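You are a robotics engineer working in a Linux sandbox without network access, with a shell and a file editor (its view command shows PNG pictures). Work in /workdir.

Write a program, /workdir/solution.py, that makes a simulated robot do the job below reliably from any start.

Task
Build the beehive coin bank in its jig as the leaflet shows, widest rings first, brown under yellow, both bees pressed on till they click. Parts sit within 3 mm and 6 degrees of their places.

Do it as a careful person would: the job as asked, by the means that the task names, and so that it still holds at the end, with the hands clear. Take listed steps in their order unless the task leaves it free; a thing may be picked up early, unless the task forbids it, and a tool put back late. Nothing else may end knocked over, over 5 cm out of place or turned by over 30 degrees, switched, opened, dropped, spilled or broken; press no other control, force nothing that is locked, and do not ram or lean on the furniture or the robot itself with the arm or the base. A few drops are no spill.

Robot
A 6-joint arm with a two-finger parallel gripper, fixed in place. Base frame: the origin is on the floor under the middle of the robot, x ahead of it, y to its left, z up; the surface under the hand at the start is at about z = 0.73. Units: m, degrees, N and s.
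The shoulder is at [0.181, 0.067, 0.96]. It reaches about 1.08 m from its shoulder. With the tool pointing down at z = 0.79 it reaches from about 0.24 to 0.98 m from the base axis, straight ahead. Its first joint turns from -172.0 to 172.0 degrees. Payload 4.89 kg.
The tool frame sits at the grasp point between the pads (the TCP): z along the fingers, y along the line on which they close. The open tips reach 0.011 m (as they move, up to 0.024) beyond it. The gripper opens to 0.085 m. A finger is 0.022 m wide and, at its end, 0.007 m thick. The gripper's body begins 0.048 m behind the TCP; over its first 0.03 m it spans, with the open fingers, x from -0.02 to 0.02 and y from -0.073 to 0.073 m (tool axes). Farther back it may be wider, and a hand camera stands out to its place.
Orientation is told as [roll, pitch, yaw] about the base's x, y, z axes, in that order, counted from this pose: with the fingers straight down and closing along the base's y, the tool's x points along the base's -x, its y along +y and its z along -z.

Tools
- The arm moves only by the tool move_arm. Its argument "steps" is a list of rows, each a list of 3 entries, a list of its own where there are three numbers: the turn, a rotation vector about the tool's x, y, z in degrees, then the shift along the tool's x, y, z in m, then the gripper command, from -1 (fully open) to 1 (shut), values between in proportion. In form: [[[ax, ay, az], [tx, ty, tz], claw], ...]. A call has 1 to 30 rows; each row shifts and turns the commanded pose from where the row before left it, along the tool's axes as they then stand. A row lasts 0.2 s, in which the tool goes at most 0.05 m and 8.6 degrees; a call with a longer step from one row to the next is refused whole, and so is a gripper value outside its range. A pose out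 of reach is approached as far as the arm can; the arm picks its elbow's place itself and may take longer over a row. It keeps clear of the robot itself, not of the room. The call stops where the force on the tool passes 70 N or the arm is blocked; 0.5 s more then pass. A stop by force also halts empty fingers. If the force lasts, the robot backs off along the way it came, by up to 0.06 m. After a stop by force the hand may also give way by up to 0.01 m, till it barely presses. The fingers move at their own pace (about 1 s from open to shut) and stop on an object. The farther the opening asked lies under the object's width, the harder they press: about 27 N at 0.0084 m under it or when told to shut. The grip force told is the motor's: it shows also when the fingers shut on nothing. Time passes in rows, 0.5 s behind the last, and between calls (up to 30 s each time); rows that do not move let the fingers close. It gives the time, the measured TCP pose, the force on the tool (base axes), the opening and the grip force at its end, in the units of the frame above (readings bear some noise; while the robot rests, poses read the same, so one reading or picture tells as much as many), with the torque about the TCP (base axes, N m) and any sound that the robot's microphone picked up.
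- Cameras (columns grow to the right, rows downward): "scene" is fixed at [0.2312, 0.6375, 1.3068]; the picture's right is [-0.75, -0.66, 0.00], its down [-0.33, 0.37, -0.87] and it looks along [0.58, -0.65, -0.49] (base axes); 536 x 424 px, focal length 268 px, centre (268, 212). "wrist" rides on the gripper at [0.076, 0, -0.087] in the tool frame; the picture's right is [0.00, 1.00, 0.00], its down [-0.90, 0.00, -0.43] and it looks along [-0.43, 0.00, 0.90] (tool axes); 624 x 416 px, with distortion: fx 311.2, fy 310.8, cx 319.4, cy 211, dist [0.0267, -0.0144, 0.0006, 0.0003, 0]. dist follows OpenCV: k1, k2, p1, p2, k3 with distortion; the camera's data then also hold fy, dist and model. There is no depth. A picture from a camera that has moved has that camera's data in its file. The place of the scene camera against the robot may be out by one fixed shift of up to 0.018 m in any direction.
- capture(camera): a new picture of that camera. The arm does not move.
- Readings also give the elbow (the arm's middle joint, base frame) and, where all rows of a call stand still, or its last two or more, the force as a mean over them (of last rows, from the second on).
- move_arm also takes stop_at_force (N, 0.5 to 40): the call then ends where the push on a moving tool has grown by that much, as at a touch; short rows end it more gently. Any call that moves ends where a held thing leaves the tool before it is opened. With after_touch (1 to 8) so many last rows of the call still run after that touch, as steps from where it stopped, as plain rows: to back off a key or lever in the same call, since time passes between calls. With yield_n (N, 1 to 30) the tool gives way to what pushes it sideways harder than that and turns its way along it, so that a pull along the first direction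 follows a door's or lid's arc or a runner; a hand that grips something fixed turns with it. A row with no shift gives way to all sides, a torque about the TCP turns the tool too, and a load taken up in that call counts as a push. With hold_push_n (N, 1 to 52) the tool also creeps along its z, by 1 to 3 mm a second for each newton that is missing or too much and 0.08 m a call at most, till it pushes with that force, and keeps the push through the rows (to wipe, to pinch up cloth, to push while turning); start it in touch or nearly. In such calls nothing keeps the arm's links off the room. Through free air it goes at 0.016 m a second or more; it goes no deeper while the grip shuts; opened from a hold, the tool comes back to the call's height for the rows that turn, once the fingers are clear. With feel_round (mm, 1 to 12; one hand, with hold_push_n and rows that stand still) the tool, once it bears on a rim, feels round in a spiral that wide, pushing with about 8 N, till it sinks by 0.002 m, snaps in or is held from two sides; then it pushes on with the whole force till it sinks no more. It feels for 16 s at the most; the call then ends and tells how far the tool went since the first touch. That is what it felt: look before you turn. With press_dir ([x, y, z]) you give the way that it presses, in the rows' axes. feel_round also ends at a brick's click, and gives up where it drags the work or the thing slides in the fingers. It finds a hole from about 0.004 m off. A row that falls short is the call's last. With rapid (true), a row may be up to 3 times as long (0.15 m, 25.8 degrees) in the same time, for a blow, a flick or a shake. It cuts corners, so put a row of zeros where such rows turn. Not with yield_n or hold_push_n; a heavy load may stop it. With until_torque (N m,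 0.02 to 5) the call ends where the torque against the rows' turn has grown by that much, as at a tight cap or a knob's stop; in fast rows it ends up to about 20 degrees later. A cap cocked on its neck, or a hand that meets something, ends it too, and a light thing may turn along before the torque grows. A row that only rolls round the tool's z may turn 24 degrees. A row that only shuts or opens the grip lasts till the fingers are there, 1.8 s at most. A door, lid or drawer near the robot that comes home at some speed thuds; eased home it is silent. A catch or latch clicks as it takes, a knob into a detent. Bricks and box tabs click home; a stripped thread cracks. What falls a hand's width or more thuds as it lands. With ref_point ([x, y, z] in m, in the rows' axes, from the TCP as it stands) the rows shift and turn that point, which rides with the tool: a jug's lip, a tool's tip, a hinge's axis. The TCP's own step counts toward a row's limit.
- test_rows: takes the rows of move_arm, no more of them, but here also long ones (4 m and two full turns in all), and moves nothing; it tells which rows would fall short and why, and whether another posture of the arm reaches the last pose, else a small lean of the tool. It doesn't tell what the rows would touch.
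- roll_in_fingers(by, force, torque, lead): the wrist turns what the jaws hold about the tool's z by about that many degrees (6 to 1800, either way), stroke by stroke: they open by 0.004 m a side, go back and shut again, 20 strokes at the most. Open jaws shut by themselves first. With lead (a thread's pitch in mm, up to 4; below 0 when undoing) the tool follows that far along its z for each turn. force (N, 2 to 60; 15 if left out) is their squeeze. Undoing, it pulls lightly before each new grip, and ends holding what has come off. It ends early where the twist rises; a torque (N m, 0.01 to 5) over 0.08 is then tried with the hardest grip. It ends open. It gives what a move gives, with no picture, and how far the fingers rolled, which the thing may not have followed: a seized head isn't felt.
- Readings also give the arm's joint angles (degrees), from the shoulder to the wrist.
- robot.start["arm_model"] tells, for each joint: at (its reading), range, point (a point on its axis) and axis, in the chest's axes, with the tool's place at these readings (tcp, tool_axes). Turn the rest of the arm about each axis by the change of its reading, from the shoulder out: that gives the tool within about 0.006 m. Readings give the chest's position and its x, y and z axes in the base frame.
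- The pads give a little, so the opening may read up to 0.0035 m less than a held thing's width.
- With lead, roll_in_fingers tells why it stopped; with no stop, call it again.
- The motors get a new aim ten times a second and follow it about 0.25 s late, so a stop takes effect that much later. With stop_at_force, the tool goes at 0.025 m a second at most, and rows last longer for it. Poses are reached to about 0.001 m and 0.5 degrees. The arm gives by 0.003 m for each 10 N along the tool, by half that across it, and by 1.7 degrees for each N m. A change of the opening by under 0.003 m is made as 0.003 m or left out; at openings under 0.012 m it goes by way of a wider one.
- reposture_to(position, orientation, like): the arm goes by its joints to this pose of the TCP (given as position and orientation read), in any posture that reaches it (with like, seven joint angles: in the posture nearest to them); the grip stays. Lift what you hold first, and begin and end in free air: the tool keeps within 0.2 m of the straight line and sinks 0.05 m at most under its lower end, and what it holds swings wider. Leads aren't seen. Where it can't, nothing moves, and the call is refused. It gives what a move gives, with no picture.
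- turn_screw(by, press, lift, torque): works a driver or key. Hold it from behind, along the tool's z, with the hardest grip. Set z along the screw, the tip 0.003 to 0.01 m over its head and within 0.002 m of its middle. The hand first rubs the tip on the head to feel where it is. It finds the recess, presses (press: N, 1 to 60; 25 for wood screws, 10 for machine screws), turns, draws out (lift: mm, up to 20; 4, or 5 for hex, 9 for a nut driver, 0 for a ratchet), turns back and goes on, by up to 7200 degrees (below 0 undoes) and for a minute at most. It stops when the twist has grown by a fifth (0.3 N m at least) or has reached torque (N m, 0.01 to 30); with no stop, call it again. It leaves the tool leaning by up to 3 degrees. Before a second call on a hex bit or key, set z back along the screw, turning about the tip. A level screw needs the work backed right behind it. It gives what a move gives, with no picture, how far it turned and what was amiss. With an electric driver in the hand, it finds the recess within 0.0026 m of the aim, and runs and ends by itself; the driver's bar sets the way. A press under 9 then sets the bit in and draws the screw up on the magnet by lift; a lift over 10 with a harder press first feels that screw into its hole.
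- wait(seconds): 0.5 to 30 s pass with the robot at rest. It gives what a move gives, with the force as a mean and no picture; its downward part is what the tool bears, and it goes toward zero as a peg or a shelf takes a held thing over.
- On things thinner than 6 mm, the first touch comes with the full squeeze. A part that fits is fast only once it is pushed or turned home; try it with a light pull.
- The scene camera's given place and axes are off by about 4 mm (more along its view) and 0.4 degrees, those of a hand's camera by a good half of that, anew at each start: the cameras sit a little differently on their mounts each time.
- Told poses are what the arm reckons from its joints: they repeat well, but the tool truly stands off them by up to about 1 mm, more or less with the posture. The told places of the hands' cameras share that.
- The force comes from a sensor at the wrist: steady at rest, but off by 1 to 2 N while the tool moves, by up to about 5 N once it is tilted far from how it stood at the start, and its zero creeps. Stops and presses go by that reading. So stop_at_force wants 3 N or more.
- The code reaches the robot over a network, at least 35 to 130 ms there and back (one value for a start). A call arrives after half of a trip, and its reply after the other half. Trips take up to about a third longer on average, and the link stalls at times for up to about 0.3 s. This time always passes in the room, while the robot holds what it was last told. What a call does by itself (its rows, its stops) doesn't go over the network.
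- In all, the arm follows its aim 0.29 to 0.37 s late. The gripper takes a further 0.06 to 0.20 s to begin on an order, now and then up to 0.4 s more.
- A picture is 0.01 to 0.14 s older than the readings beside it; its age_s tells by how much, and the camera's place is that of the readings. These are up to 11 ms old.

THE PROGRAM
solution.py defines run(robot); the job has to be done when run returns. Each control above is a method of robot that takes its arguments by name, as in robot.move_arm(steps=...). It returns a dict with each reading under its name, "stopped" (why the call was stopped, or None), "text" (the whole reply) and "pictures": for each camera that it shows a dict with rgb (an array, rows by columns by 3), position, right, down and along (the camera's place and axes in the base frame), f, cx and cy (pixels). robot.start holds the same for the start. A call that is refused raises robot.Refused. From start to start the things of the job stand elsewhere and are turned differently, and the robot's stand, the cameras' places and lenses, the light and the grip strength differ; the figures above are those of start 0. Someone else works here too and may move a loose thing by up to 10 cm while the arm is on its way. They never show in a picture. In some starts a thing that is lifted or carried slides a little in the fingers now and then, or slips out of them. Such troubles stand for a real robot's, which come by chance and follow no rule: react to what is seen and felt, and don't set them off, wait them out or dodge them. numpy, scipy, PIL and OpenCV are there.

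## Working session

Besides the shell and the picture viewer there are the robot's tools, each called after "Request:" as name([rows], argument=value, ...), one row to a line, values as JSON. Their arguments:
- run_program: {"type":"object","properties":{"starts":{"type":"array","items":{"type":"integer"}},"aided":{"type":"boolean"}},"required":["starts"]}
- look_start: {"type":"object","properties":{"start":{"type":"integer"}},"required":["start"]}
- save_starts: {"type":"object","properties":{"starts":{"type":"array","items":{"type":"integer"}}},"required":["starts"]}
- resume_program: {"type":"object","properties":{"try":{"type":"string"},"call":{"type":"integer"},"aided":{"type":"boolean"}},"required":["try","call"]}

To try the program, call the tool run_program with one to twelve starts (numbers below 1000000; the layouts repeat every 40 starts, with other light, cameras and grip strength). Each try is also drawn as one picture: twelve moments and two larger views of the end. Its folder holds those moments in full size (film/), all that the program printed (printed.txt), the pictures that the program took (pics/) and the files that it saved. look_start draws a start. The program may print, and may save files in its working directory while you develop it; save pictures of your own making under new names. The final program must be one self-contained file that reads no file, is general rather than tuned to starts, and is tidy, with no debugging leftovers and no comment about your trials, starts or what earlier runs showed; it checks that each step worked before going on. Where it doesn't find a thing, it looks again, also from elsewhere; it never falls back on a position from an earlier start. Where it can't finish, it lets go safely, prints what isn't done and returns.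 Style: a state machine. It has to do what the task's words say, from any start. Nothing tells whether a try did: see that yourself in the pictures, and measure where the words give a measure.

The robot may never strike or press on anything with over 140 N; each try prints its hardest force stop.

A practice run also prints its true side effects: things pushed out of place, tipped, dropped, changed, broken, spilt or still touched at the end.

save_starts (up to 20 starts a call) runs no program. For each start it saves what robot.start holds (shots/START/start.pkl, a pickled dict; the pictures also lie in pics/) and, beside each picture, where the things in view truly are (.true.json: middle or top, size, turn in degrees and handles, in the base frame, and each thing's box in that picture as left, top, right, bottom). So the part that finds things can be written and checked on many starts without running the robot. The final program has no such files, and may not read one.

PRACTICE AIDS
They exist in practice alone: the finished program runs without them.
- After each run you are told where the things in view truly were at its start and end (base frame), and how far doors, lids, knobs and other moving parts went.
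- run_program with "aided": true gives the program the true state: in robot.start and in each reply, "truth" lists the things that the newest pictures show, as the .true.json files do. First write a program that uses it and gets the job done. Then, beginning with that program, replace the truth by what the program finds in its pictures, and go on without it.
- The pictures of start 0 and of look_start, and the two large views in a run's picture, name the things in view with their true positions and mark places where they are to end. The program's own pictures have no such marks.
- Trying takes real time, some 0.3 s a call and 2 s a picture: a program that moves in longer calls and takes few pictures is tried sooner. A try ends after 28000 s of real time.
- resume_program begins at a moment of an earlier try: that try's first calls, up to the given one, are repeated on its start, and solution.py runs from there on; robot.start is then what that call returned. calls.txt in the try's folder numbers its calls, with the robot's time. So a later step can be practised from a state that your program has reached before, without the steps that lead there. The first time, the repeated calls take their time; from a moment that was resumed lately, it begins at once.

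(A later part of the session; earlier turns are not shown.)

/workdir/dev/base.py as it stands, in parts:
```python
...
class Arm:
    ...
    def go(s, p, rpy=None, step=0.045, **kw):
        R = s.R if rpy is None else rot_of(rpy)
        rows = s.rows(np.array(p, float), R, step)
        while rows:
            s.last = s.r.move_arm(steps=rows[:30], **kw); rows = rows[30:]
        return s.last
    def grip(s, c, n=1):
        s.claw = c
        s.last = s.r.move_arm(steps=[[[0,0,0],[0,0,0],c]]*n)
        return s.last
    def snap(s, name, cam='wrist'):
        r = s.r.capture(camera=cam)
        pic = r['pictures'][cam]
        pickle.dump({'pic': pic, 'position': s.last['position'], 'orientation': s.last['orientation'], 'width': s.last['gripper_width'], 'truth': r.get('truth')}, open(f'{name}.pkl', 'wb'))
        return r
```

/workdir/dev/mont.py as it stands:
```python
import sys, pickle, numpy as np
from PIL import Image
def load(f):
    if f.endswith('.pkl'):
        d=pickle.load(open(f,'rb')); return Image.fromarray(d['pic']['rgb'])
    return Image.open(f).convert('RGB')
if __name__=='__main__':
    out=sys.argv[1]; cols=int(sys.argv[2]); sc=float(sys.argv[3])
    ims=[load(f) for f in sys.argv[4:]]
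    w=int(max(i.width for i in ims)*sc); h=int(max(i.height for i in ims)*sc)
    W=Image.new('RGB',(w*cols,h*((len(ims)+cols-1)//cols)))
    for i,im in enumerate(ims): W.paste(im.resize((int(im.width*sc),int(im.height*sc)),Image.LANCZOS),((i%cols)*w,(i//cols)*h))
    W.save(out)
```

View /tmp/a.png

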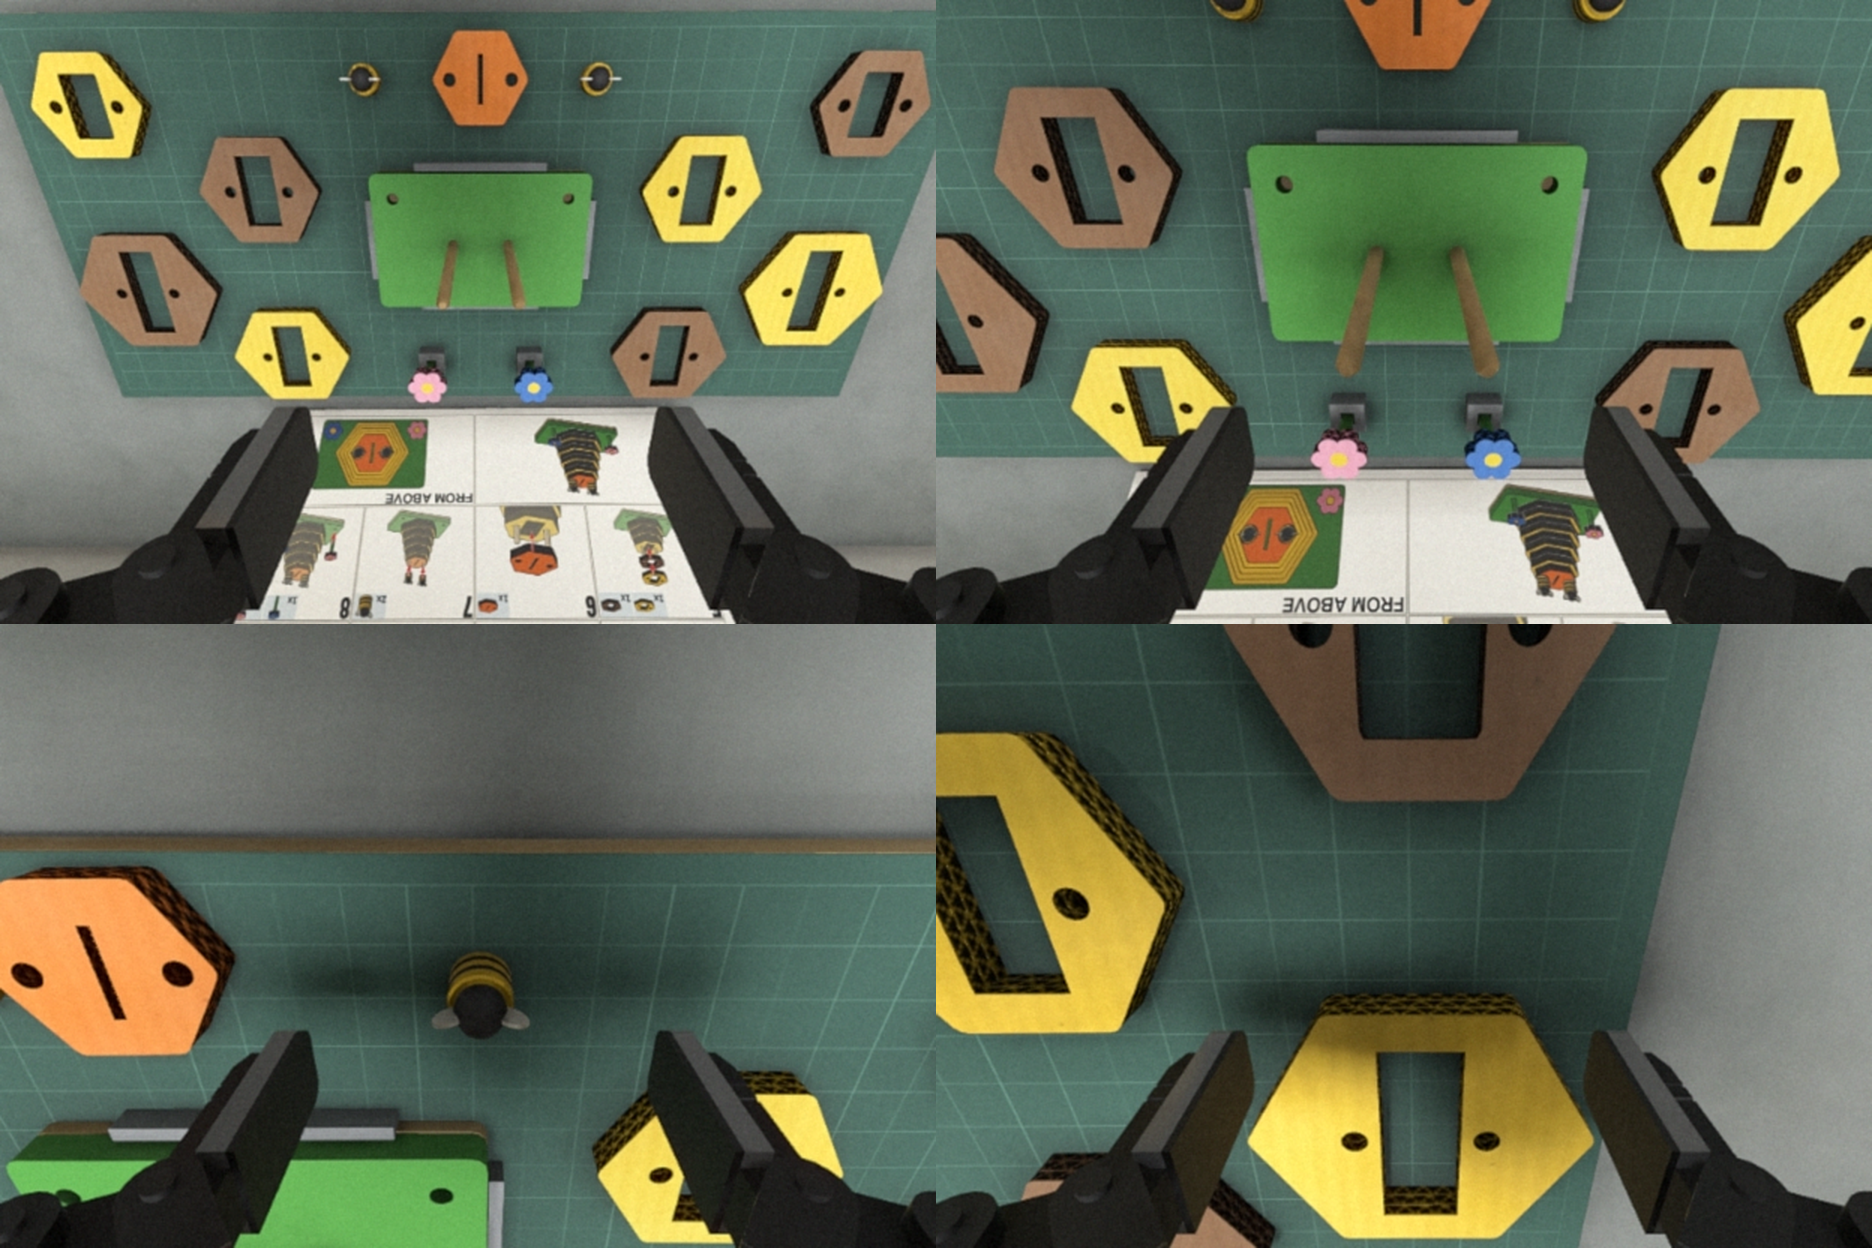

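View /workdir/runs/004_start14/film.png

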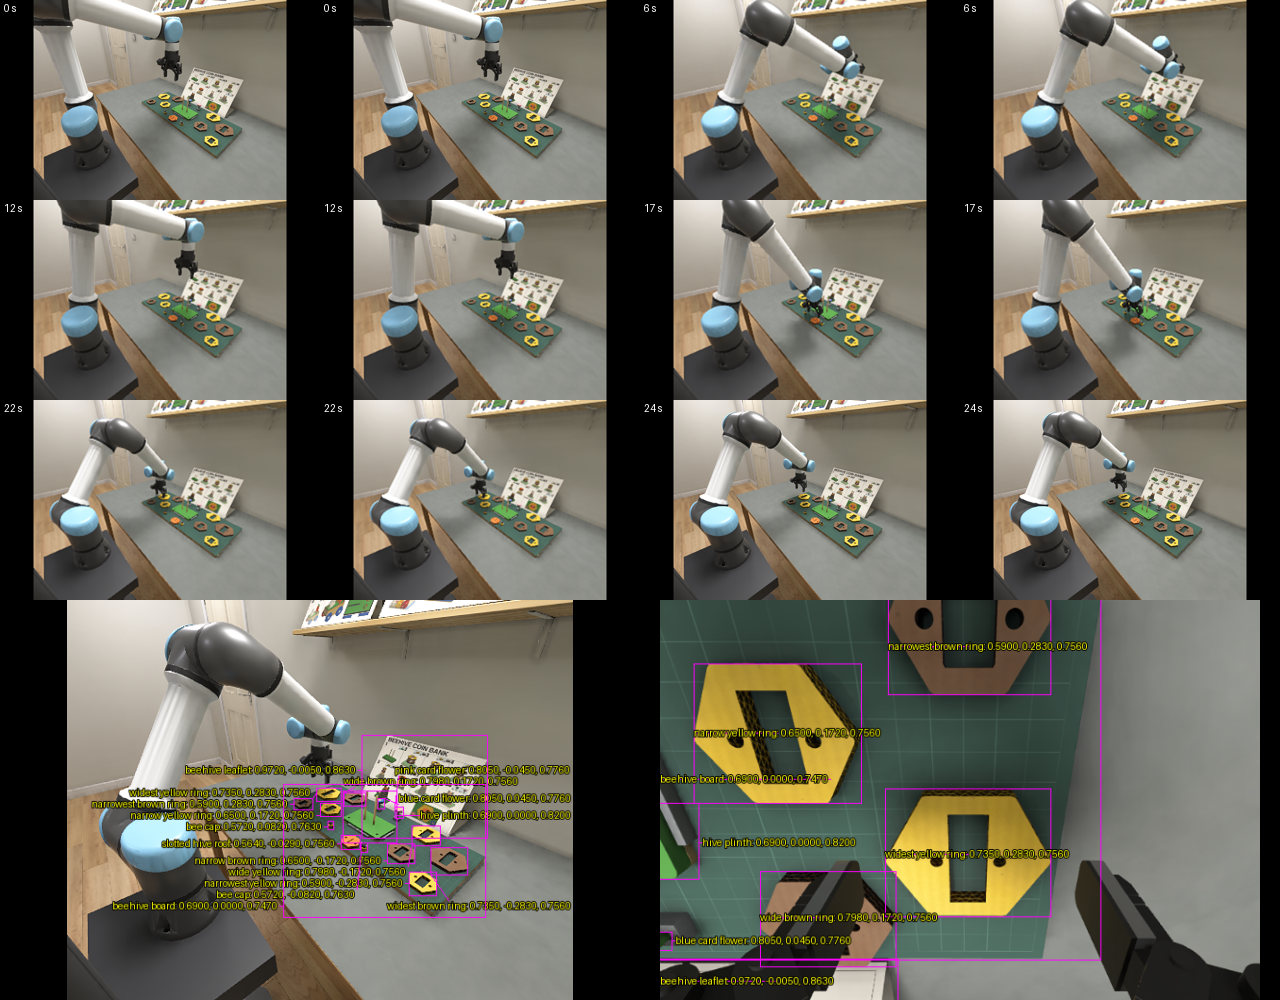

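```bash
cd /workdir; cat > dev/e2.py <<'EOF'
def brief(r): return (r['position'], r['orientation'], r['wrist_force'], r['gripper_width'], r['stopped'], r['clock'])
def run(robot):
    a = Arm(robot)
    c = np.array([0.69, 0.0])
    a.go([c[0]-0.03, c[1], 1.0], [0,0,0])
    tgt=[c[0]-0.04, c[1], 0.93]
    for k in range(5):
        r=a.go(tgt,[0,0,90]); print('corr',brief(r))
    for k in range(3):
        r=a.grip(-1); print('still',brief(r))
    for k in range(6):
        r=robot.move_arm(steps=[[[0,0,0],[0.0003,0,0],-1]]); a.last=r; print('x+.3',brief(r))
    for k in range(4):
        r=robot.move_arm(steps=[[[0,0,0],[0,0,0.003],-1]]); a.last=r; print('z3',brief(r))
    for k in range(4):
        r=robot.move_arm(steps=[[[0,0,0],[0,0,-0.003],-1]]); a.last=r; print('z-3',brief(r))
    r=robot.wait(seconds=1); print('wait',brief(r))
    i=0
    for (x,y,z,rpy) in [(0,0,0.93,[0,0,90]),(-0.04,0.03,0.92,[0,0,90]),(0.03,-0.03,0.92,[0,0,90]),(0,0,0.93,[0,0,0]),(0.03,0,0.92,[0,20,0]),(-0.03,0,0.92,[0,-25,0]),(0,0,0.93,[0,0,-90]),(0,0.02,0.92,[0,0,-90]),
          (0.115,0,0.93,[0,0,0]),(0.115,0.0,0.835,[0,0,0]),(0.115,0.04,0.835,[0,-20,0]),(0.115,0.03,0.85,[0,0,90]),(0.115,-0.04,0.85,[0,0,-90]),(0.115,-0.04,0.95,[0,0,0]),
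          (-0.1,0.082,0.95,[0,0,0]),(-0.11,0.082,0.80,[0,0,0]),(-0.11,0.082,0.80,[0,-25,0]),(-0.125,0.082,0.80,[0,0,90]),(-0.125,0.082,0.81,[0,0,-90]),
          (-0.1,0.283,0.82,[0,0,0]),(-0.04,0.172,0.82,[0,0,0]),(0.045,0.283,0.82,[0,0,0]),(0.108,0.172,0.83,[0,0,0])]:
        r=a.go([c[0]+x,c[1]+y,z],rpy); print(i,brief(r))
        a.snap(f'v{i:02d}'); i+=1
    a.go([c[0]-0.12, c[1]+0.2, 0.85],[0,0,0])
    for cl in [-0.5,0,0.3,0.5,0.7,0.9,1.0]:
        r=a.grip(cl); print('claw',cl,brief(r), r['finger_force'])
    a.go([c[0]-0.12, c[1]+0.2, 0.785],[0,0,0])
    r=a.go([c[0]-0.12, c[1]+0.2, 0.765],[0,0,0],step=0.002,stop_at_force=4); print(r['text'])
    r=robot.wait(seconds=1); print('wait',brief(r))
    a.go([c[0]-0.12, c[1]+0.2, 0.80],[0,0,0])
    a.grip(0.2)
    a.go([c[0]-0.12, c[1]+0.2, 0.785],[0,0,0])
    r=a.go([c[0]-0.12, c[1]+0.2, 0.765],[0,0,0],step=0.001,stop_at_force=4); print(brief(r))
    a.go([c[0]-0.12, c[1]+0.2, 0.85],[0,0,0])
EOF
cat dev/base.py dev/e2.py > solution.py
```

```text
(no output)
```

Request:
run_program(starts=[14])

```text
start 14: the program ran to its end; ended at 101 s after 86 calls; force stops 0; side effects: none; picture: runs/005_start14/film.png
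truly, at the start (base frame, m): widest brown ring middle [0.735, -0.283, 0.756], turned -90.0 degrees; widest yellow ring middle [0.735, 0.283, 0.756], turned -90.0 degrees; wide brown ring middle [0.798, 0.172, 0.756], turned -90.0 degrees; wide yellow ring middle [0.798, -0.172, 0.756], turned -90.0 degrees; narrow brown ring middle [0.65, -0.172, 0.756], turned -90.0 degrees; narrow yellow ring middle [0.65, 0.172, 0.756], turned -90.0 degrees; narrowest brown ring middle [0.59, 0.283, 0.756], turned -90.0 degrees; narrowest yellow ring middle [0.59, -0.283, 0.756], turned -90.0 degrees; slotted hive roof middle [0.572, 0.0, 0.756], turned -90.0 degrees; pink card flower middle [0.805, -0.045, 0.776], turned -90.0 degrees; blue card flower middle [0.805, 0.045, 0.776], turned -90.0 degrees; bee cap middle [0.572, 0.082, 0.763], turned -90.0 degrees; bee cap middle [0.572, -0.082, 0.763], turned -90.0 degrees; hive plinth middle [0.69, 0.0, 0.82], turned -90.0 degrees; beehive board middle [0.69, 0.0, 0.747], turned -90.0 degrees
truly, at the end (base frame, m): widest brown ring middle [0.735, -0.283, 0.756], turned -90.0 degrees; widest yellow ring middle [0.735, 0.283, 0.756], turned -90.0 degrees; wide brown ring middle [0.798, 0.172, 0.756], turned -90.0 degrees; wide yellow ring middle [0.798, -0.172, 0.756], turned -90.0 degrees; narrow brown ring middle [0.65, -0.172, 0.756], turned -90.0 degrees; narrow yellow ring middle [0.65, 0.172, 0.756], turned -90.0 degrees; narrowest brown ring middle [0.575, 0.257, 0.756], turned -91.0 degrees; narrowest yellow ring middle [0.59, -0.283, 0.756], turned -90.0 degrees; slotted hive roof middle [0.572, 0.0, 0.756], turned -90.0 degrees; pink card flower middle [0.805, -0.045, 0.776], turned -90.0 degrees; blue card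 flower middle [0.805, 0.045, 0.776], turned -90.0 degrees; bee cap middle [0.572, 0.082, 0.763], turned -90.0 degrees; bee cap middle [0.572, -0.082, 0.763], turned -90.0 degrees; hive plinth middle [0.69, 0.0, 0.82], turned -90.0 degrees; beehive board middle [0.69, 0.0, 0.747], turned -90.0 degrees; beehive leaflet middle [0.972, -0.005, 0.863], turned -90.0 degrees
, None, 49.5)
12 ([0.805, 0.001, 0.8502], [0.1, -0.1, 165.1], [0.1, 0.1, -0.4], 0.085, None, 52.4)
13 ([0.8048, -0.0392, 0.9507], [0.0, -0.1, 0.2], [0.8, 0.2, -0.5], 0.085, None, 57.4)
14 ([0.5901, 0.0829, 0.9497], [0.0, -0.2, 0.3], [0.2, -0.2, 0.1], 0.085, None, 59.5)
15 ([0.5795, 0.0815, 0.8005], [0.0, 0.3, -0.2], [0.6, -0.2, 0.3], 0.085, None, 61.1)
16 ([0.5801, 0.0818, 0.8002], [0.1, -25.0, -0.3], [-0.8, -0.1, -0.2], 0.085, None, 62.7)
17 ([0.5652, 0.0826, 0.7998], [0.0, 0.4, 90.2], [0.2, -0.1, 0.3], 0.085, None, 65.9)
18 ([0.5651, 0.0827, 0.8035], [0.1, 0.4, 169.5], [0.2, -0.5, -0.2], 0.085, None, 68.9)
19 ([0.5894, 0.2832, 0.8211], [0.1, 0.2, 0.0], [0.5, -0.2, 0.1], 0.085, None, 74.2)
20 ([0.6508, 0.1719, 0.8198], [0.3, 0.1, 0.0], [0.7, 0.3, 0.2], 0.085, None, 75.8)
21 ([0.7344, 0.2835, 0.8198], [-0.3, -0.1, 0.0], [0.1, -0.1, 0.1], 0.085, None, 77.6)
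22 ([0.7984, 0.172, 0.8299], [-0.1, 0.1, 0.1], [-0.2, -0.2, -0.2], 0.085, None, 79.0)
claw -0.5 ([0.5693, 0.1996, 0.8491], [0.0, 0.0, 0.1], [0.7, 0.1, -0.2], 0.0644, None, 82.6) 0.0
claw 0 ([0.5693, 0.1996, 0.8491], [0.0, 0.0, 0.1], [0.3, -0.1, -0.4], 0.0425, None, 84.0) 0.1
claw 0.3 ([0.5693, 0.1996, 0.8491], [0.0, 0.0, 0.1], [0.2, 0.0, -0.4], 0.03, None, 85.3) 0.0
claw 0.5 ([0.5693, 0.1996, 0.8491], [0.0, 0.0, 0.1], [0.4, -0.2, 0.1], 0.0211, None, 86.6) 0.2
claw 0.7 ([0.5693, 0.1996, 0.8491], [0.0, 0.0, 0.1], [0.2, -0.1, -0.3], 0.0133, None, 87.8) 0.0
claw 0.9 ([0.5693, 0.1996, 0.8491], [0.0, 0.0, 0.1], [0.7, 0.0, -0.2], 0.0043, None, 89.3) 0.1
claw 1.0 ([0.5693, 0.1996, 0.8491], [0.0, 0.0, 0.1], [0.5, -0.1, -0.3], 0.0, None, 90.4) 20.9
clock: 94.0
position: [0.5703, 0.2005, 0.774]
orientation: [0.0, 0.0, 0.1]
wrist_force: [-0.1, 0.0, 1.2]
torque: [-0.02, -0.02, -0.01]
gripper_width: 0.0
finger_force: 18.5
joint angles: [7.3, 28.4, 0.0, 115.7, 144.1, 90.0, 7.2]
elbow: [0.2601, 0.033, 1.334]
joints allow a turn about the tool's z of: [160.0, -180.0]
chest position: [-0.0002, -0.0001, 0.96]
chest axes: [[1.0, 0.0, 0.0], [0.0, 1.0, 0.0], [0.0, 0.0, 1.0]]
stopped in row 9: the force on the tool changed by as much as was asked; the commanded pose now lies on the row's line, as far along as the tool got
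wait ([0.5703, 0.2005, 0.774], [0.0, 0.0, 0.1], [0.0, -0.1, 0.1], 0.0, None, 95.6)
([0.5702, 0.2, 0.7849], [0.1, -0.2, 0.1], [0.2, -0.6, 0.7], 0.0339, "stopped in row 4: the force on the tool changed by as much as was asked; the commanded pose now lies on the row's line, as far along as the tool got", 100.3)
```

```bash
cd /workdir/runs/005_start14; head -36 printed.txt | cut -c1-120; python3 /workdir/dev/mont.py /tmp/a.png 3 1.0 v00.pkl v04.pkl v05.pkl v09.pkl v10.pkl v11.pkl v15.pkl v16.pkl v17.pkl
```

```text
corr ([0.6502, 0.0, 0.9303], [0.0, 0.1, 89.9], [0.4, 0.2, 0.0], 0.085, None, 4.5)
corr ([0.65, 0.0, 0.9302], [0.0, 0.1, 89.8], [-0.1, 0.0, 0.1], 0.085, None, 5.4)
corr ([0.65, -0.0002, 0.9302], [-0.3, -0.3, 90.3], [0.2, 0.1, 0.3], 0.085, None, 6.4)
corr ([0.6495, 0.0005, 0.9293], [0.1, 0.2, 89.8], [0.1, -0.3, 0.0], 0.085, None, 7.3)
corr ([0.6503, -0.0006, 0.9306], [0.1, 0.2, 90.3], [-0.2, 0.1, 0.2], 0.085, None, 8.2)
still ([0.6504, -0.0005, 0.9306], [0.1, 0.2, 90.3], [-0.1, -0.2, -0.1], 0.085, None, 9.2)
still ([0.6504, -0.0005, 0.9307], [0.1, 0.2, 90.3], [0.2, -0.1, 0.0], 0.085, None, 10.1)
still ([0.6504, -0.0005, 0.9307], [0.1, 0.2, 90.3], [-0.1, 0.0, 0.2], 0.085, None, 11.0)
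x+.3 ([0.6504, -0.0005, 0.9307], [0.1, 0.2, 90.3], [0.1, 0.1, -0.1], 0.085, None, 12.0)
x+.3 ([0.6504, -0.0005, 0.9307], [0.1, 0.2, 90.3], [0.3, -0.1, 0.0], 0.085, None, 12.9)
x+.3 ([0.6505, -0.0016, 0.9307], [0.1, 0.1, 90.3], [0.2, 0.0, 0.2], 0.085, None, 13.9)
x+.3 ([0.6504, -0.0013, 0.9307], [0.1, 0.2, 90.3], [-0.2, 0.0, 0.1], 0.085, None, 14.8)
x+.3 ([0.6504, -0.0013, 0.9307], [0.1, 0.2, 90.3], [0.1, 0.0, 0.4], 0.085, None, 15.7)
x+.3 ([0.6504, -0.0013, 0.9307], [0.1, 0.2, 90.3], [0.2, 0.2, 0.3], 0.085, None, 16.7)
z3 ([0.6502, -0.0014, 0.9276], [0.1, 0.2, 90.3], [0.2, 0.2, 0.4], 0.085, None, 17.6)
z3 ([0.6501, -0.0014, 0.9245], [0.1, 0.2, 90.3], [0.1, 0.2, 0.4], 0.085, None, 18.5)
z3 ([0.6501, -0.0016, 0.9216], [0.1, 0.2, 90.3], [0.6, -0.1, 0.4], 0.085, None, 19.5)
z3 ([0.6502, -0.0015, 0.9185], [0.1, 0.2, 90.3], [0.2, -0.1, 0.2], 0.085, None, 20.4)
z-3 ([0.6502, -0.0016, 0.9214], [0.1, 0.2, 90.3], [0.2, -0.3, -0.1], 0.085, None, 21.4)
z-3 ([0.6502, -0.0016, 0.9245], [0.1, 0.2, 90.3], [0.2, 0.2, -0.3], 0.085, None, 22.3)
z-3 ([0.6503, -0.0017, 0.9274], [0.1, 0.2, 90.3], [0.4, 0.2, -0.6], 0.085, None, 23.2)
z-3 ([0.65, -0.0014, 0.9306], [0.1, 0.2, 90.3], [0.4, -0.1, -0.2], 0.085, None, 24.2)
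wait ([0.6501, -0.0014, 0.9307], [0.1, 0.2, 90.3], [0.2, 0.1, -0.3], 0.085, None, 25.7)
0 ([0.6902, -0.0004, 0.93], [-0.1, -0.2, 89.8], [0.0, 0.2, 0.0], 0.085, None, 26.7)
1 ([0.65, 0.0293, 0.9195], [-0.3, -0.2, 89.8], [0.4, -0.3, -0.5], 0.085, None, 27.9)
2 ([0.7205, -0.0297, 0.9204], [0.3, 0.1, 90.3], [-0.4, -0.1, 0.0], 0.085, None, 29.3)
3 ([0.6901, 0.0, 0.9296], [0.0, 0.0, 0.0], [-0.1, -0.3, 0.5], 0.085, None, 32.5)
4 ([0.7198, 0.0004, 0.9198], [0.1, 20.0, 0.1], [0.3, 0.0, 0.7], 0.085, None, 34.0)
5 ([0.66, -0.0004, 0.9205], [0.0, -24.8, -0.1], [-0.4, 0.0, -0.4], 0.085, None, 36.0)
6 ([0.6905, 0.0004, 0.9302], [0.1, -0.2, -89.9], [0.6, 0.3, 0.2], 0.085, None, 39.2)
7 ([0.6897, 0.0194, 0.9193], [0.1, -0.3, -89.9], [0.2, -0.4, -0.3], 0.085, None, 40.2)
8 ([0.8049, -0.0001, 0.9304], [0.3, 0.3, -0.2], [-0.2, 0.1, -0.3], 0.085, None, 43.5)
9 ([0.8058, 0.0005, 0.8354], [0.0, 0.0, 0.0], [0.4, 0.3, 0.2], 0.085, None, 44.9)
10 ([0.8047, 0.04, 0.8351], [0.0, -20.3, 0.0], [-0.3, 0.1, -0.6], 0.085, None, 46.3)
11 ([0.8047, 0.0296, 0.8499], [0.1, 0.0, 90.1], [0.2, 0.3, 0.1], 0.085, None, 49.5)
12 ([0.805, 0.001, 0.8502], [0.1, -0.1, 165.1], [0.1, 0.1, -0.4], 0.085, None, 52.4)
```

View /tmp/a.png

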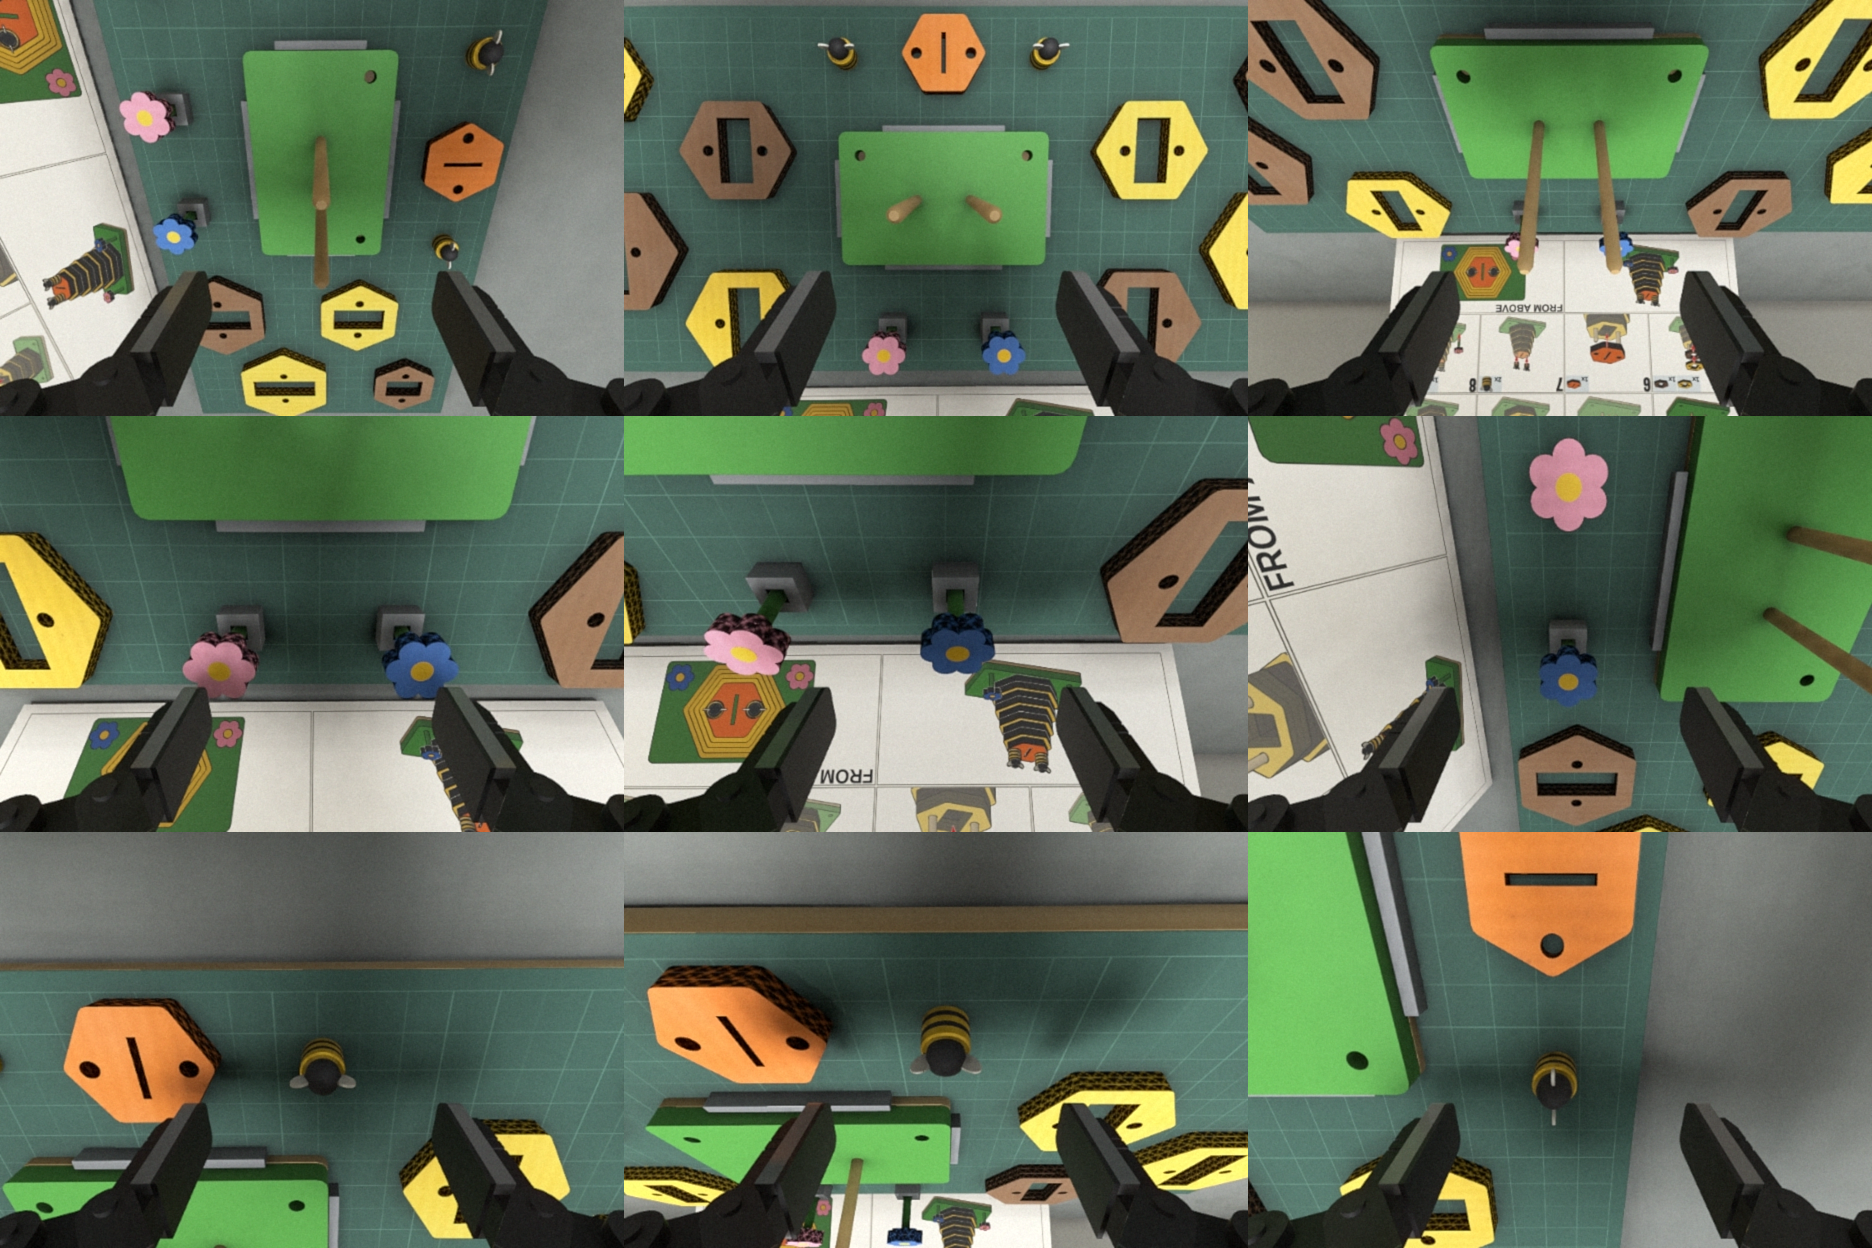

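```bash
cd /workdir; cat > dev/cam0.py <<'EOF'
import numpy as np, cv2, pickle
from scipy.spatial.transform import Rotation as Rot
class View:
    def __init__(s, pic):
        s.rgb = np.asarray(pic['rgb']); s.img = s.rgb.astype(np.float32)
        M = np.array([pic['right'], pic['down'], pic['along']], float).T
        u,_,vt = np.linalg.svd(M); s.R0 = u@vt; s.p0 = np.array(pic['position'], float)
        s.fx = pic['f']; s.fy = pic.get('fy', pic['f']); s.cx = pic['cx']; s.cy = pic['cy']
        s.dist = np.array(pic.get('dist', np.zeros(5)), float); s.mount(np.zeros(6))
    def mount(s, m):
        s.p = s.p0 + s.R0 @ m[:3]; s.R = s.R0 @ Rot.from_rotvec(m[3:6]).as_matrix()
        if len(m)>6: s.k=m[6:]
        else: s.k=np.zeros(3)
    def proj(s, P):
        q = (P - s.p) @ s.R
        x = q[...,0]/q[...,2]; y = q[...,1]/q[...,2]; r2 = x*x+y*y
        k1,k2,p1,p2,k3 = s.dist; g = 1+r2*(k1+r2*(k2+r2*k3))
        return np.stack([s.fx*(1+s.k[0])*(x*g+2*p1*x*y+p2*(r2+2*x*x))+s.cx+s.k[1], s.fy*(1+s.k[0])*(y*g+p1*(r2+2*y*y)+2*p2*x*y)+s.cy+s.k[2]], -1)
    def rect(s, c, z, half, res, ax=((0,1,0),(1,0,0))):
        t = np.arange(-half, half, res); U,V = np.meshgrid(t,t)
        P = np.array([c[0],c[1],z]) + U[...,None]*np.array(ax[0]) + V[...,None]*np.array(ax[1])
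        uv = s.proj(P).astype(np.float32)
        return cv2.remap(s.rgb, uv[...,0], uv[...,1], cv2.INTER_CUBIC)
def load(f): return View(pickle.load(open(f,'rb'))['pic'])
def grid(im, half, res, step=0.01):
    im=im.copy(); n=im.shape[0]
    for k in np.arange(-np.floor(half/step), np.floor(half/step)+1):
        i=int(round((k*step+half)/res))
        if 0<=i<n: im[i,::4]=(255,0,255); im[::4,i]=(255,0,255)
    return im
EOF
python3 - <<'EOF'
import sys; sys.path.insert(0,'/workdir/dev')
from cam0 import *
from PIL import Image
d='/workdir/runs/005_start14/'
ims=[grid(load(d+'v21.pkl').rect((0.735,0.283),0.762,0.06,0.0002),0.06,0.0002),
grid(load(d+'v22.pkl').rect((0.798,0.172),0.762,0.06,0.0002),0.06,0.0002),
grid(load(d+'v20.pkl').rect((0.65,0.172),0.762,0.06,0.0002),0.06,0.0002),
grid(load(d+'v19.pkl').rect((0.575,0.257),0.762,0.06,0.0002),0.06,0.0002),
grid(load(d+'v15.pkl').rect((0.572,0.0),0.762,0.06,0.0002),0.06,0.0002),
grid(load(d+'v04.pkl').rect((0.69,0.0),0.768,0.09,0.0003),0.09,0.0003)]
Image.fromarray(np.vstack([np.hstack([i[:600,:600] for i in ims[:3]]),np.hstack([i[:600,:600] for i in ims[3:]])])).save('/tmp/a.png')
EOF
```

```text
(no output)
```

View /tmp/a.png

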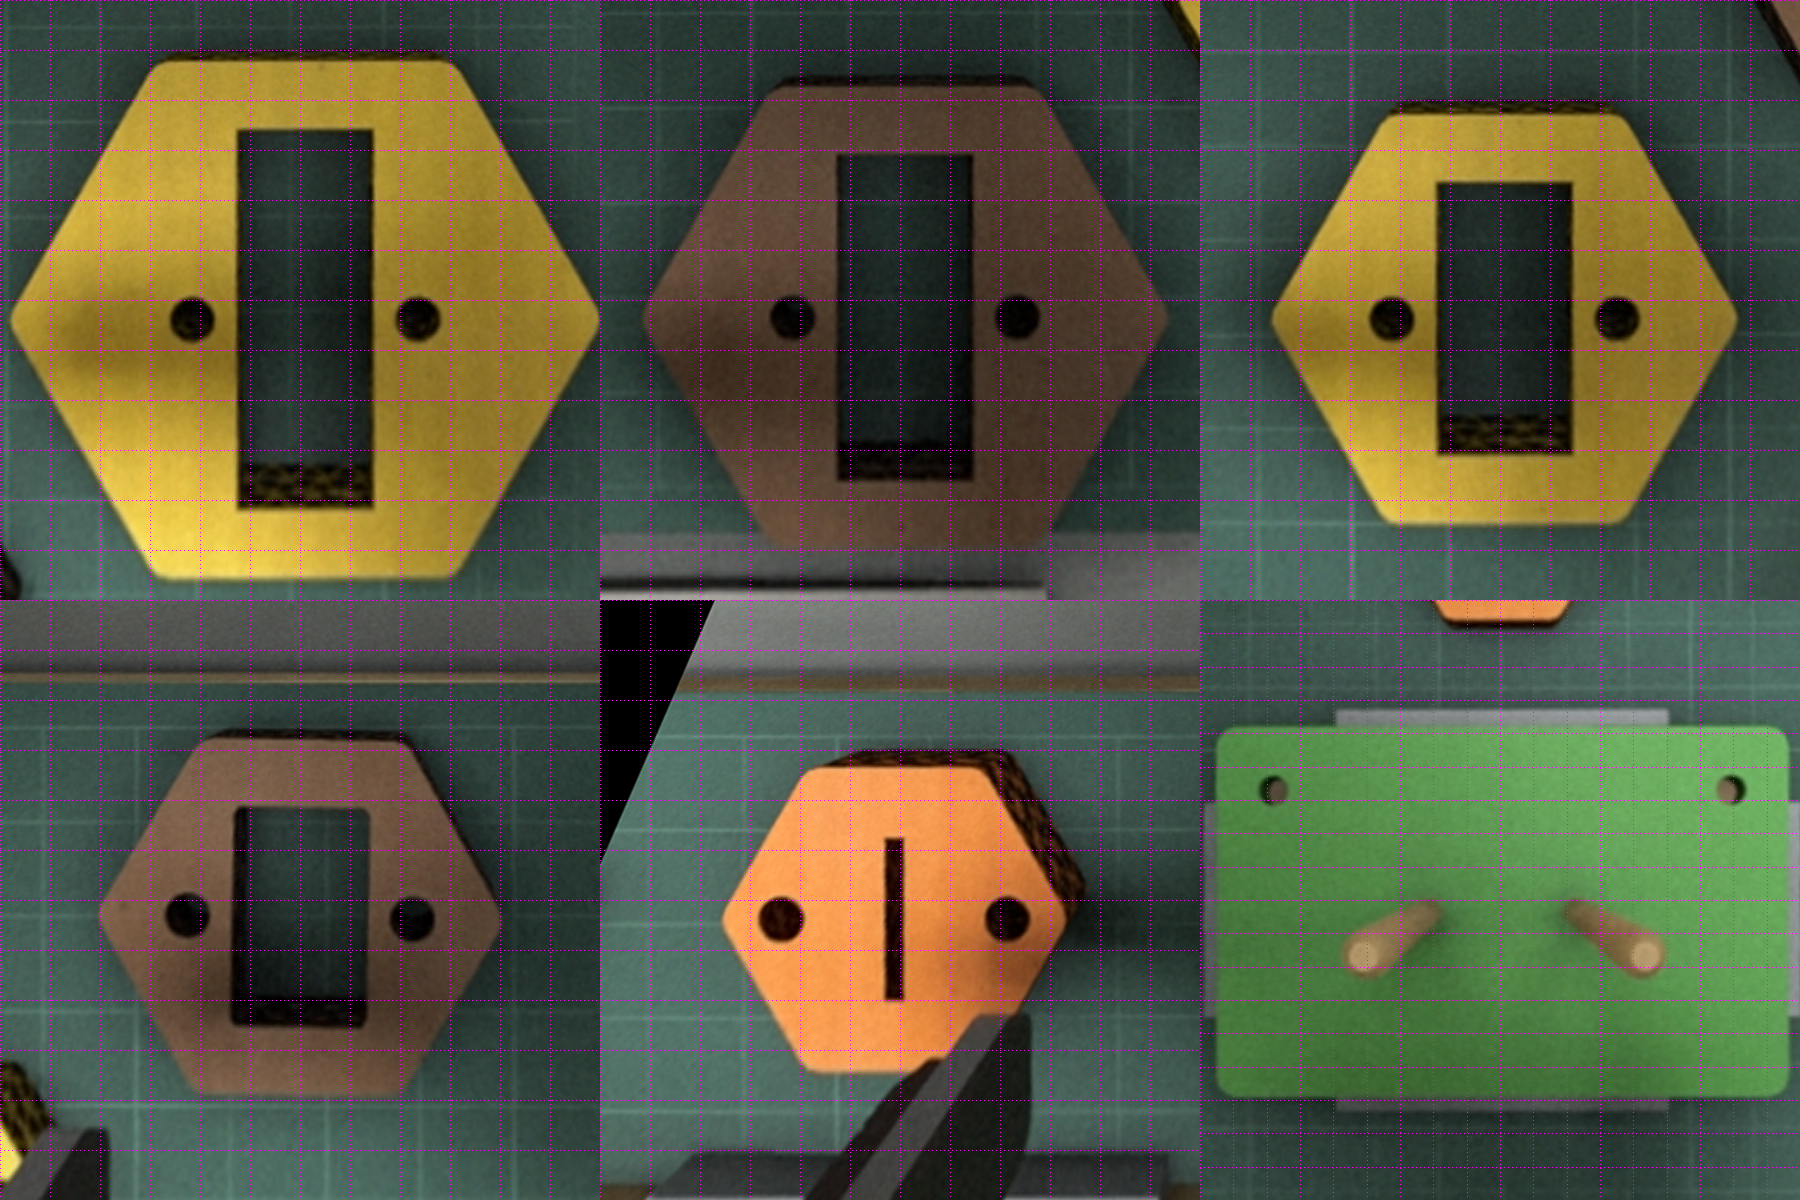

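```bash
cd /workdir; cat > dev/ba0.py <<'EOF'
import sys; sys.path.insert(0,'/workdir/dev')
from cam0 import *
from scipy.optimize import least_squares
from scipy.ndimage import gaussian_filter1d
def seg(a,b,n,trim=0.003):
    a=np.array(a,float); b=np.array(b,float); L=np.linalg.norm(b-a); t=(b-a)/L
    s=np.linspace(trim,L-trim,n); return a+s[:,None]*t, np.tile([t[1],-t[0]],(n,1))
def circ(c,r,n,sign=-1):
    a=np.arange(n)*2*np.pi/n; d=np.stack([np.cos(a),np.sin(a)],1); return np.array(c)+r*d, sign*d
def ring(ap,wx,wy,hy,hr):
    R=ap/np.cos(np.pi/6); V=[(R*np.cos(a),R*np.sin(a)) for a in np.radians(30+60*np.arange(7))]
    parts=[seg(V[i],V[i+1],12,0.005) for i in range(6)]
    W=[(wx,wy),(wx,-wy),(-wx,-wy),(-wx,wy),(wx,wy)]
    parts+=[seg(W[i],W[i+1],8,0.0018) for i in range(4) if i%2==1 or wy>0.005]
    parts+=[circ((0,s*hy),hr,12) for s in (-1,1)]
    P=np.vstack([p for p,_ in parts]); N=np.vstack([n for _,n in parts])
    return np.c_[P,np.zeros(len(P))], np.c_[N,np.zeros(len(P))]
def plinth(a,b,hx,hy,hr):
    W=[(a,b),(-a,b),(-a,-b),(a,-b),(a,b)]
    parts=[seg(W[i],W[i+1],25,0.009) for i in range(4)]+[circ((hx,s*hy),hr,12) for s in (-1,1)]
    P=np.vstack([p for p,_ in parts]); N=np.vstack([n for _,n in parts])
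    return np.c_[P,np.zeros(len(P))], np.c_[N,np.zeros(len(P))]
def edges(v,P,N,T,rng,ref=None):
    uv=v.proj(P); t=v.proj(P+T*1e-4)-uv; n0=v.proj(P+N*1e-4)-uv
    t/=np.linalg.norm(t,axis=1,keepdims=True)+1e-12; n=np.stack([t[:,1],-t[:,0]],1); n*=np.sign((n*n0).sum(1))[:,None]
    s=np.arange(-rng-3,rng+3.01,0.25)
    prof=0
    for o in (-1,0,1):
        q=(uv[:,None]+s[None,:,None]*n[:,None]+o*0.7*t[:,None]).astype(np.float32)
        prof=prof+cv2.remap(v.img,q[...,0],q[...,1],cv2.INTER_LINEAR)/3
    g=np.linalg.norm(gaussian_filter1d(prof,2.5,axis=1,order=1),axis=2)*4
    ch=prof/(prof.sum(2,keepdims=True)+15)
    if ref is None: ref=np.median(ch[:,2],axis=0)
    m=np.exp(-((ch-ref)**2).sum(2)/(2*0.045**2))*(prof.sum(2)>70)
    sc=g*np.roll(m,9,1)*np.exp(-0.5*(s/(rng))**2)
    pk=(g>=np.roll(g,1,1))&(g>=np.roll(g,-1,1))&(np.abs(s)<=rng)
    sc=sc*pk; i=np.clip(sc.argmax(1),1,len(s)-2); k=np.arange(len(P))
    a,b,c=g[k,i-1],g[k,i],g[k,i+1]; d=s[i]+0.25*0.5*(a-c)/np.minimum(a-2*b+c,-1e-6)
    h,w=v.img.shape[:2]
    ok=(sc[k,i]>4)&(uv[:,0]>5)&(uv[:,0]<w-6)&(uv[:,1]>5)&(uv[:,1]<h-6)&(((P-v.p)@v.R[:,2])>0.02)
    return uv+d[:,None]*n,n,ok
d='/workdir/runs/005_start14/'
views={i:load(d+f'v{i:02d}.pkl') for i in range(23)}
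objs={'pl':(0.69,0,0.768),'Y0':(0.735,0.283,0.762),'B1':(0.798,0.172,0.762),'Y2':(0.65,0.172,0.762),'B2':(0.65,-0.172,0.762),'Y1':(0.798,-0.172,0.762),'Y3':(0.59,-0.283,0.762),'B3':(0.575,0.257,0.762),'roof':(0.572,0,0.762)}
use={'pl':[0,1,2,3,4,5,6,7,8,13],'Y0':[21,22],'B1':[22,8,11,20],'Y2':[20,3,4,0],'B2':[3,4,6],'Y1':[3,13,8],'Y3':[6],'B3':[19,20],'roof':[0,4,6,14,15,17]}
dims={'pl':[0.055,0.085,-0.036,0.068,0.0043],'Y0':[.0505,.037,.0133,.022,.0044],'B1':[.045,.032,.0133,.022,.0044],'Y2':[.04,.0265,.0133,.022,.0044],'B2':[.04,.0265,.0133,.022,.0044],'Y1':[.045,.032,.0133,.022,.0044],'Y3':[.035,.0215,.0133,.022,.0044],'B3':[.035,.0215,.0133,.022,.0044],'roof':[.0295,.0157,.002,.022,.0044]}
names=list(objs)
def unpack(x):
    m=x[:6]; o={}
    for j,nm in enumerate(names): o[nm]=x[6+9*j:15+9*j]
    return m,o,x[6+9*len(names):].reshape(-1,6)
def model(nm,q):
    P,N=(plinth if nm=='pl' else ring)(*q[4:]); Rz=Rot.from_rotvec([0,0,q[3]]).as_matrix()
    N=N@Rz.T; return P@Rz.T+q[:3],N,np.cross([0,0,1.],N)
def dowel(v,q,r=0.0035):
    P=[];N=[]
    for sy in (-1,1):
        for z in np.linspace(0.01,0.11,14):
            c=q[:3]+np.array([-np.sin(q[3])*sy*0.022,np.cos(q[3])*sy*0.022,z]); e=v.p-c; e[2]=0; D=np.linalg.norm(e); e/=D; w=np.array([-e[1],e[0],0])
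            for sg in (-1,1):
                n=e*r/D+sg*w*np.sqrt(1-(r/D)**2); P.append(c+r*n); N.append(n)
    return np.array(P),np.array(N),np.tile([0,0,1.],(len(P),1))
x=np.r_[np.zeros(6),np.concatenate([np.r_[objs[n],0,dims[n]] for n in names]),np.zeros(6*23)]
x[:3]=[-0.0005,0.0,0.0]
x0=x.copy()
for it,rng in enumerate([12,8,5,3,2,2]):
    m,o,pv=unpack(x); obs=[]
    for i,v in views.items(): v.mount(m+pv[i])
    for nm in names:
        for i in use[nm]:
            P,N,T=model(nm,o[nm]); e,n,ok=edges(views[i],P,N,T,rng); obs.append((nm,i,e,n,ok))
    free=np.zeros(len(x),bool); free[:6]=True
    if it>=1:
        for j in range(len(names)): free[6+9*j:10+9*j]=True
    if it>=3: free[:]=True
    def res(y,split=False):
        xx=x.copy(); xx[free]=y; m,o,pv=unpack(xx); out=[]
        for i,v in views.items(): v.mount(m+pv[i])
        md={nm:model(nm,o[nm])[0] for nm in names}
        for nm,i,e,n,ok in obs: out.append(((views[i].proj(md[nm])-e)*n).sum(1)[ok])
        if split: return out
        pr=[(pv[:,:3]/0.0002).ravel()*0.5,(pv[:,3:]/0.0005).ravel()*0.5,np.array([(o[n][2]-0.762)/0.0003 for n in names if n!='pl'])]
        return np.concatenate(out+pr)
    r=least_squares(res,x[free],loss='soft_l1' if it<3 else 'cauchy',f_scale=0.4,x_scale=1e-3,max_nfev=8); x[free]=r.x
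    print(it,np.median(np.abs(r.fun)),len(r.fun))
np.set_printoptions(precision=2,suppress=True,linewidth=150)
m,o,pv=unpack(x); print('mount',m[:3]*1000,np.degrees(m[3:]))
for nm in names: print(nm,(o[nm][:3]-objs[nm])*1000,np.degrees(o[nm][3]).round(2),o[nm][4:]*1000)
for i in range(23): print(i,pv[i,:3]*1000,np.degrees(pv[i,3:]))
pickle.dump((m,o,pv),open('/tmp/ba.pkl','wb'))
EOF
time python3 dev/ba0.py
```

```text
0 0.3310822559010683 3987
1 0.23182510725169436 3976
2 0.2316067101042132 3971
3 0.13732277477947832 3967
4 0.10155251019136666 3967
5 0.0983071546407869 3965
mount [-0.64 -2.84  1.58] [ 0.09 -0.03  0.08]
pl [-0.13  0.09  0.11] -0.01 [ 55.02  85.01 -36.04  68.05   4.33]
Y0 [-0.43  0.21  0.93] -0.0 [50.31 36.97 13.31 21.97  4.34]
B1 [-0.28  0.4   0.31] 0.02 [45.23 31.9  13.37 22.01  4.21]
Y2 [-0.13  0.46 -0.04] -0.0 [40.14 26.67 13.31 22.07  4.24]
B2 [-0.19 -0.37 -0.38] -0.01 [40.1  26.67 13.32 22.05  4.14]
Y1 [-0.2  -0.11  0.19] 0.0 [45.29 31.82 13.23 22.03  4.14]
Y3 [0.14 1.02 0.56] -0.08 [34.89 21.25 12.94 16.74 -4.68]
B3 [-0.6  -0.12  0.7 ] -1.04 [34.66 21.45 13.33 21.97  4.37]
roof [-0.34  0.04 -0.09] 0.02 [29.7  15.7   1.81 22.06  4.29]
0 [ 0.72  0.04 -0.02] [-0.04  0.01 -0.02]
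1 [-0.45  0.07  0.09] [-0.01 -0.   -0.01]
2 [ 0.06  0.2  -0.06] [-0.01  0.01  0.  ]
3 [-0.12 -0.1   0.26] [ 0.   -0.01  0.01]
4 [ 0.1  -0.11  0.36] [0.02 0.02 0.01]
5 [-0.    0.07  0.75] [-0.   -0.01  0.01]
6 [ 0.36 -0.04 -0.34] [-0.01  0.02 -0.04]
7 [-0.04  0.27  0.27] [-0.   -0.   -0.01]
8 [-0.04 -0.04 -0.29] [ 0.   -0.01  0.  ]
9 [-0. -0.  0.] [-0.  0. -0.]
10 [ 0.  0. -0.] [-0.  0. -0.]
11 [ 0.   -0.02 -0.  ] [ 0.01 -0.    0.  ]
12 [-0. -0.  0.] [ 0.  0. -0.]
13 [0.11 0.03 0.03] [-0.    0.02  0.  ]
14 [-0.22  0.3   0.01] [-0.02 -0.01 -0.  ]
15 [ 0.09 -0.28  0.02] [0.02 0.   0.  ]
16 [-0.  0. -0.] [-0. -0. -0.]
17 [ 0.02 -0.05  0.06] [ 0. -0.  0.]
18 [ 0. -0.  0.] [ 0. -0.  0.]
19 [-0.   -0.24 -0.02] [ 0.01 -0.   -0.  ]
20 [ 0.37 -0.17 -0.02] [0.01 0.   0.  ]
21 [ 0.01 -0.04  0.01] [ 0. -0.  0.]
22 [ 0.2   0.03 -0.04] [0.01 0.01 0.  ]
real	0m10.523s
user	0m13.129s
sys	0m0.267s
```

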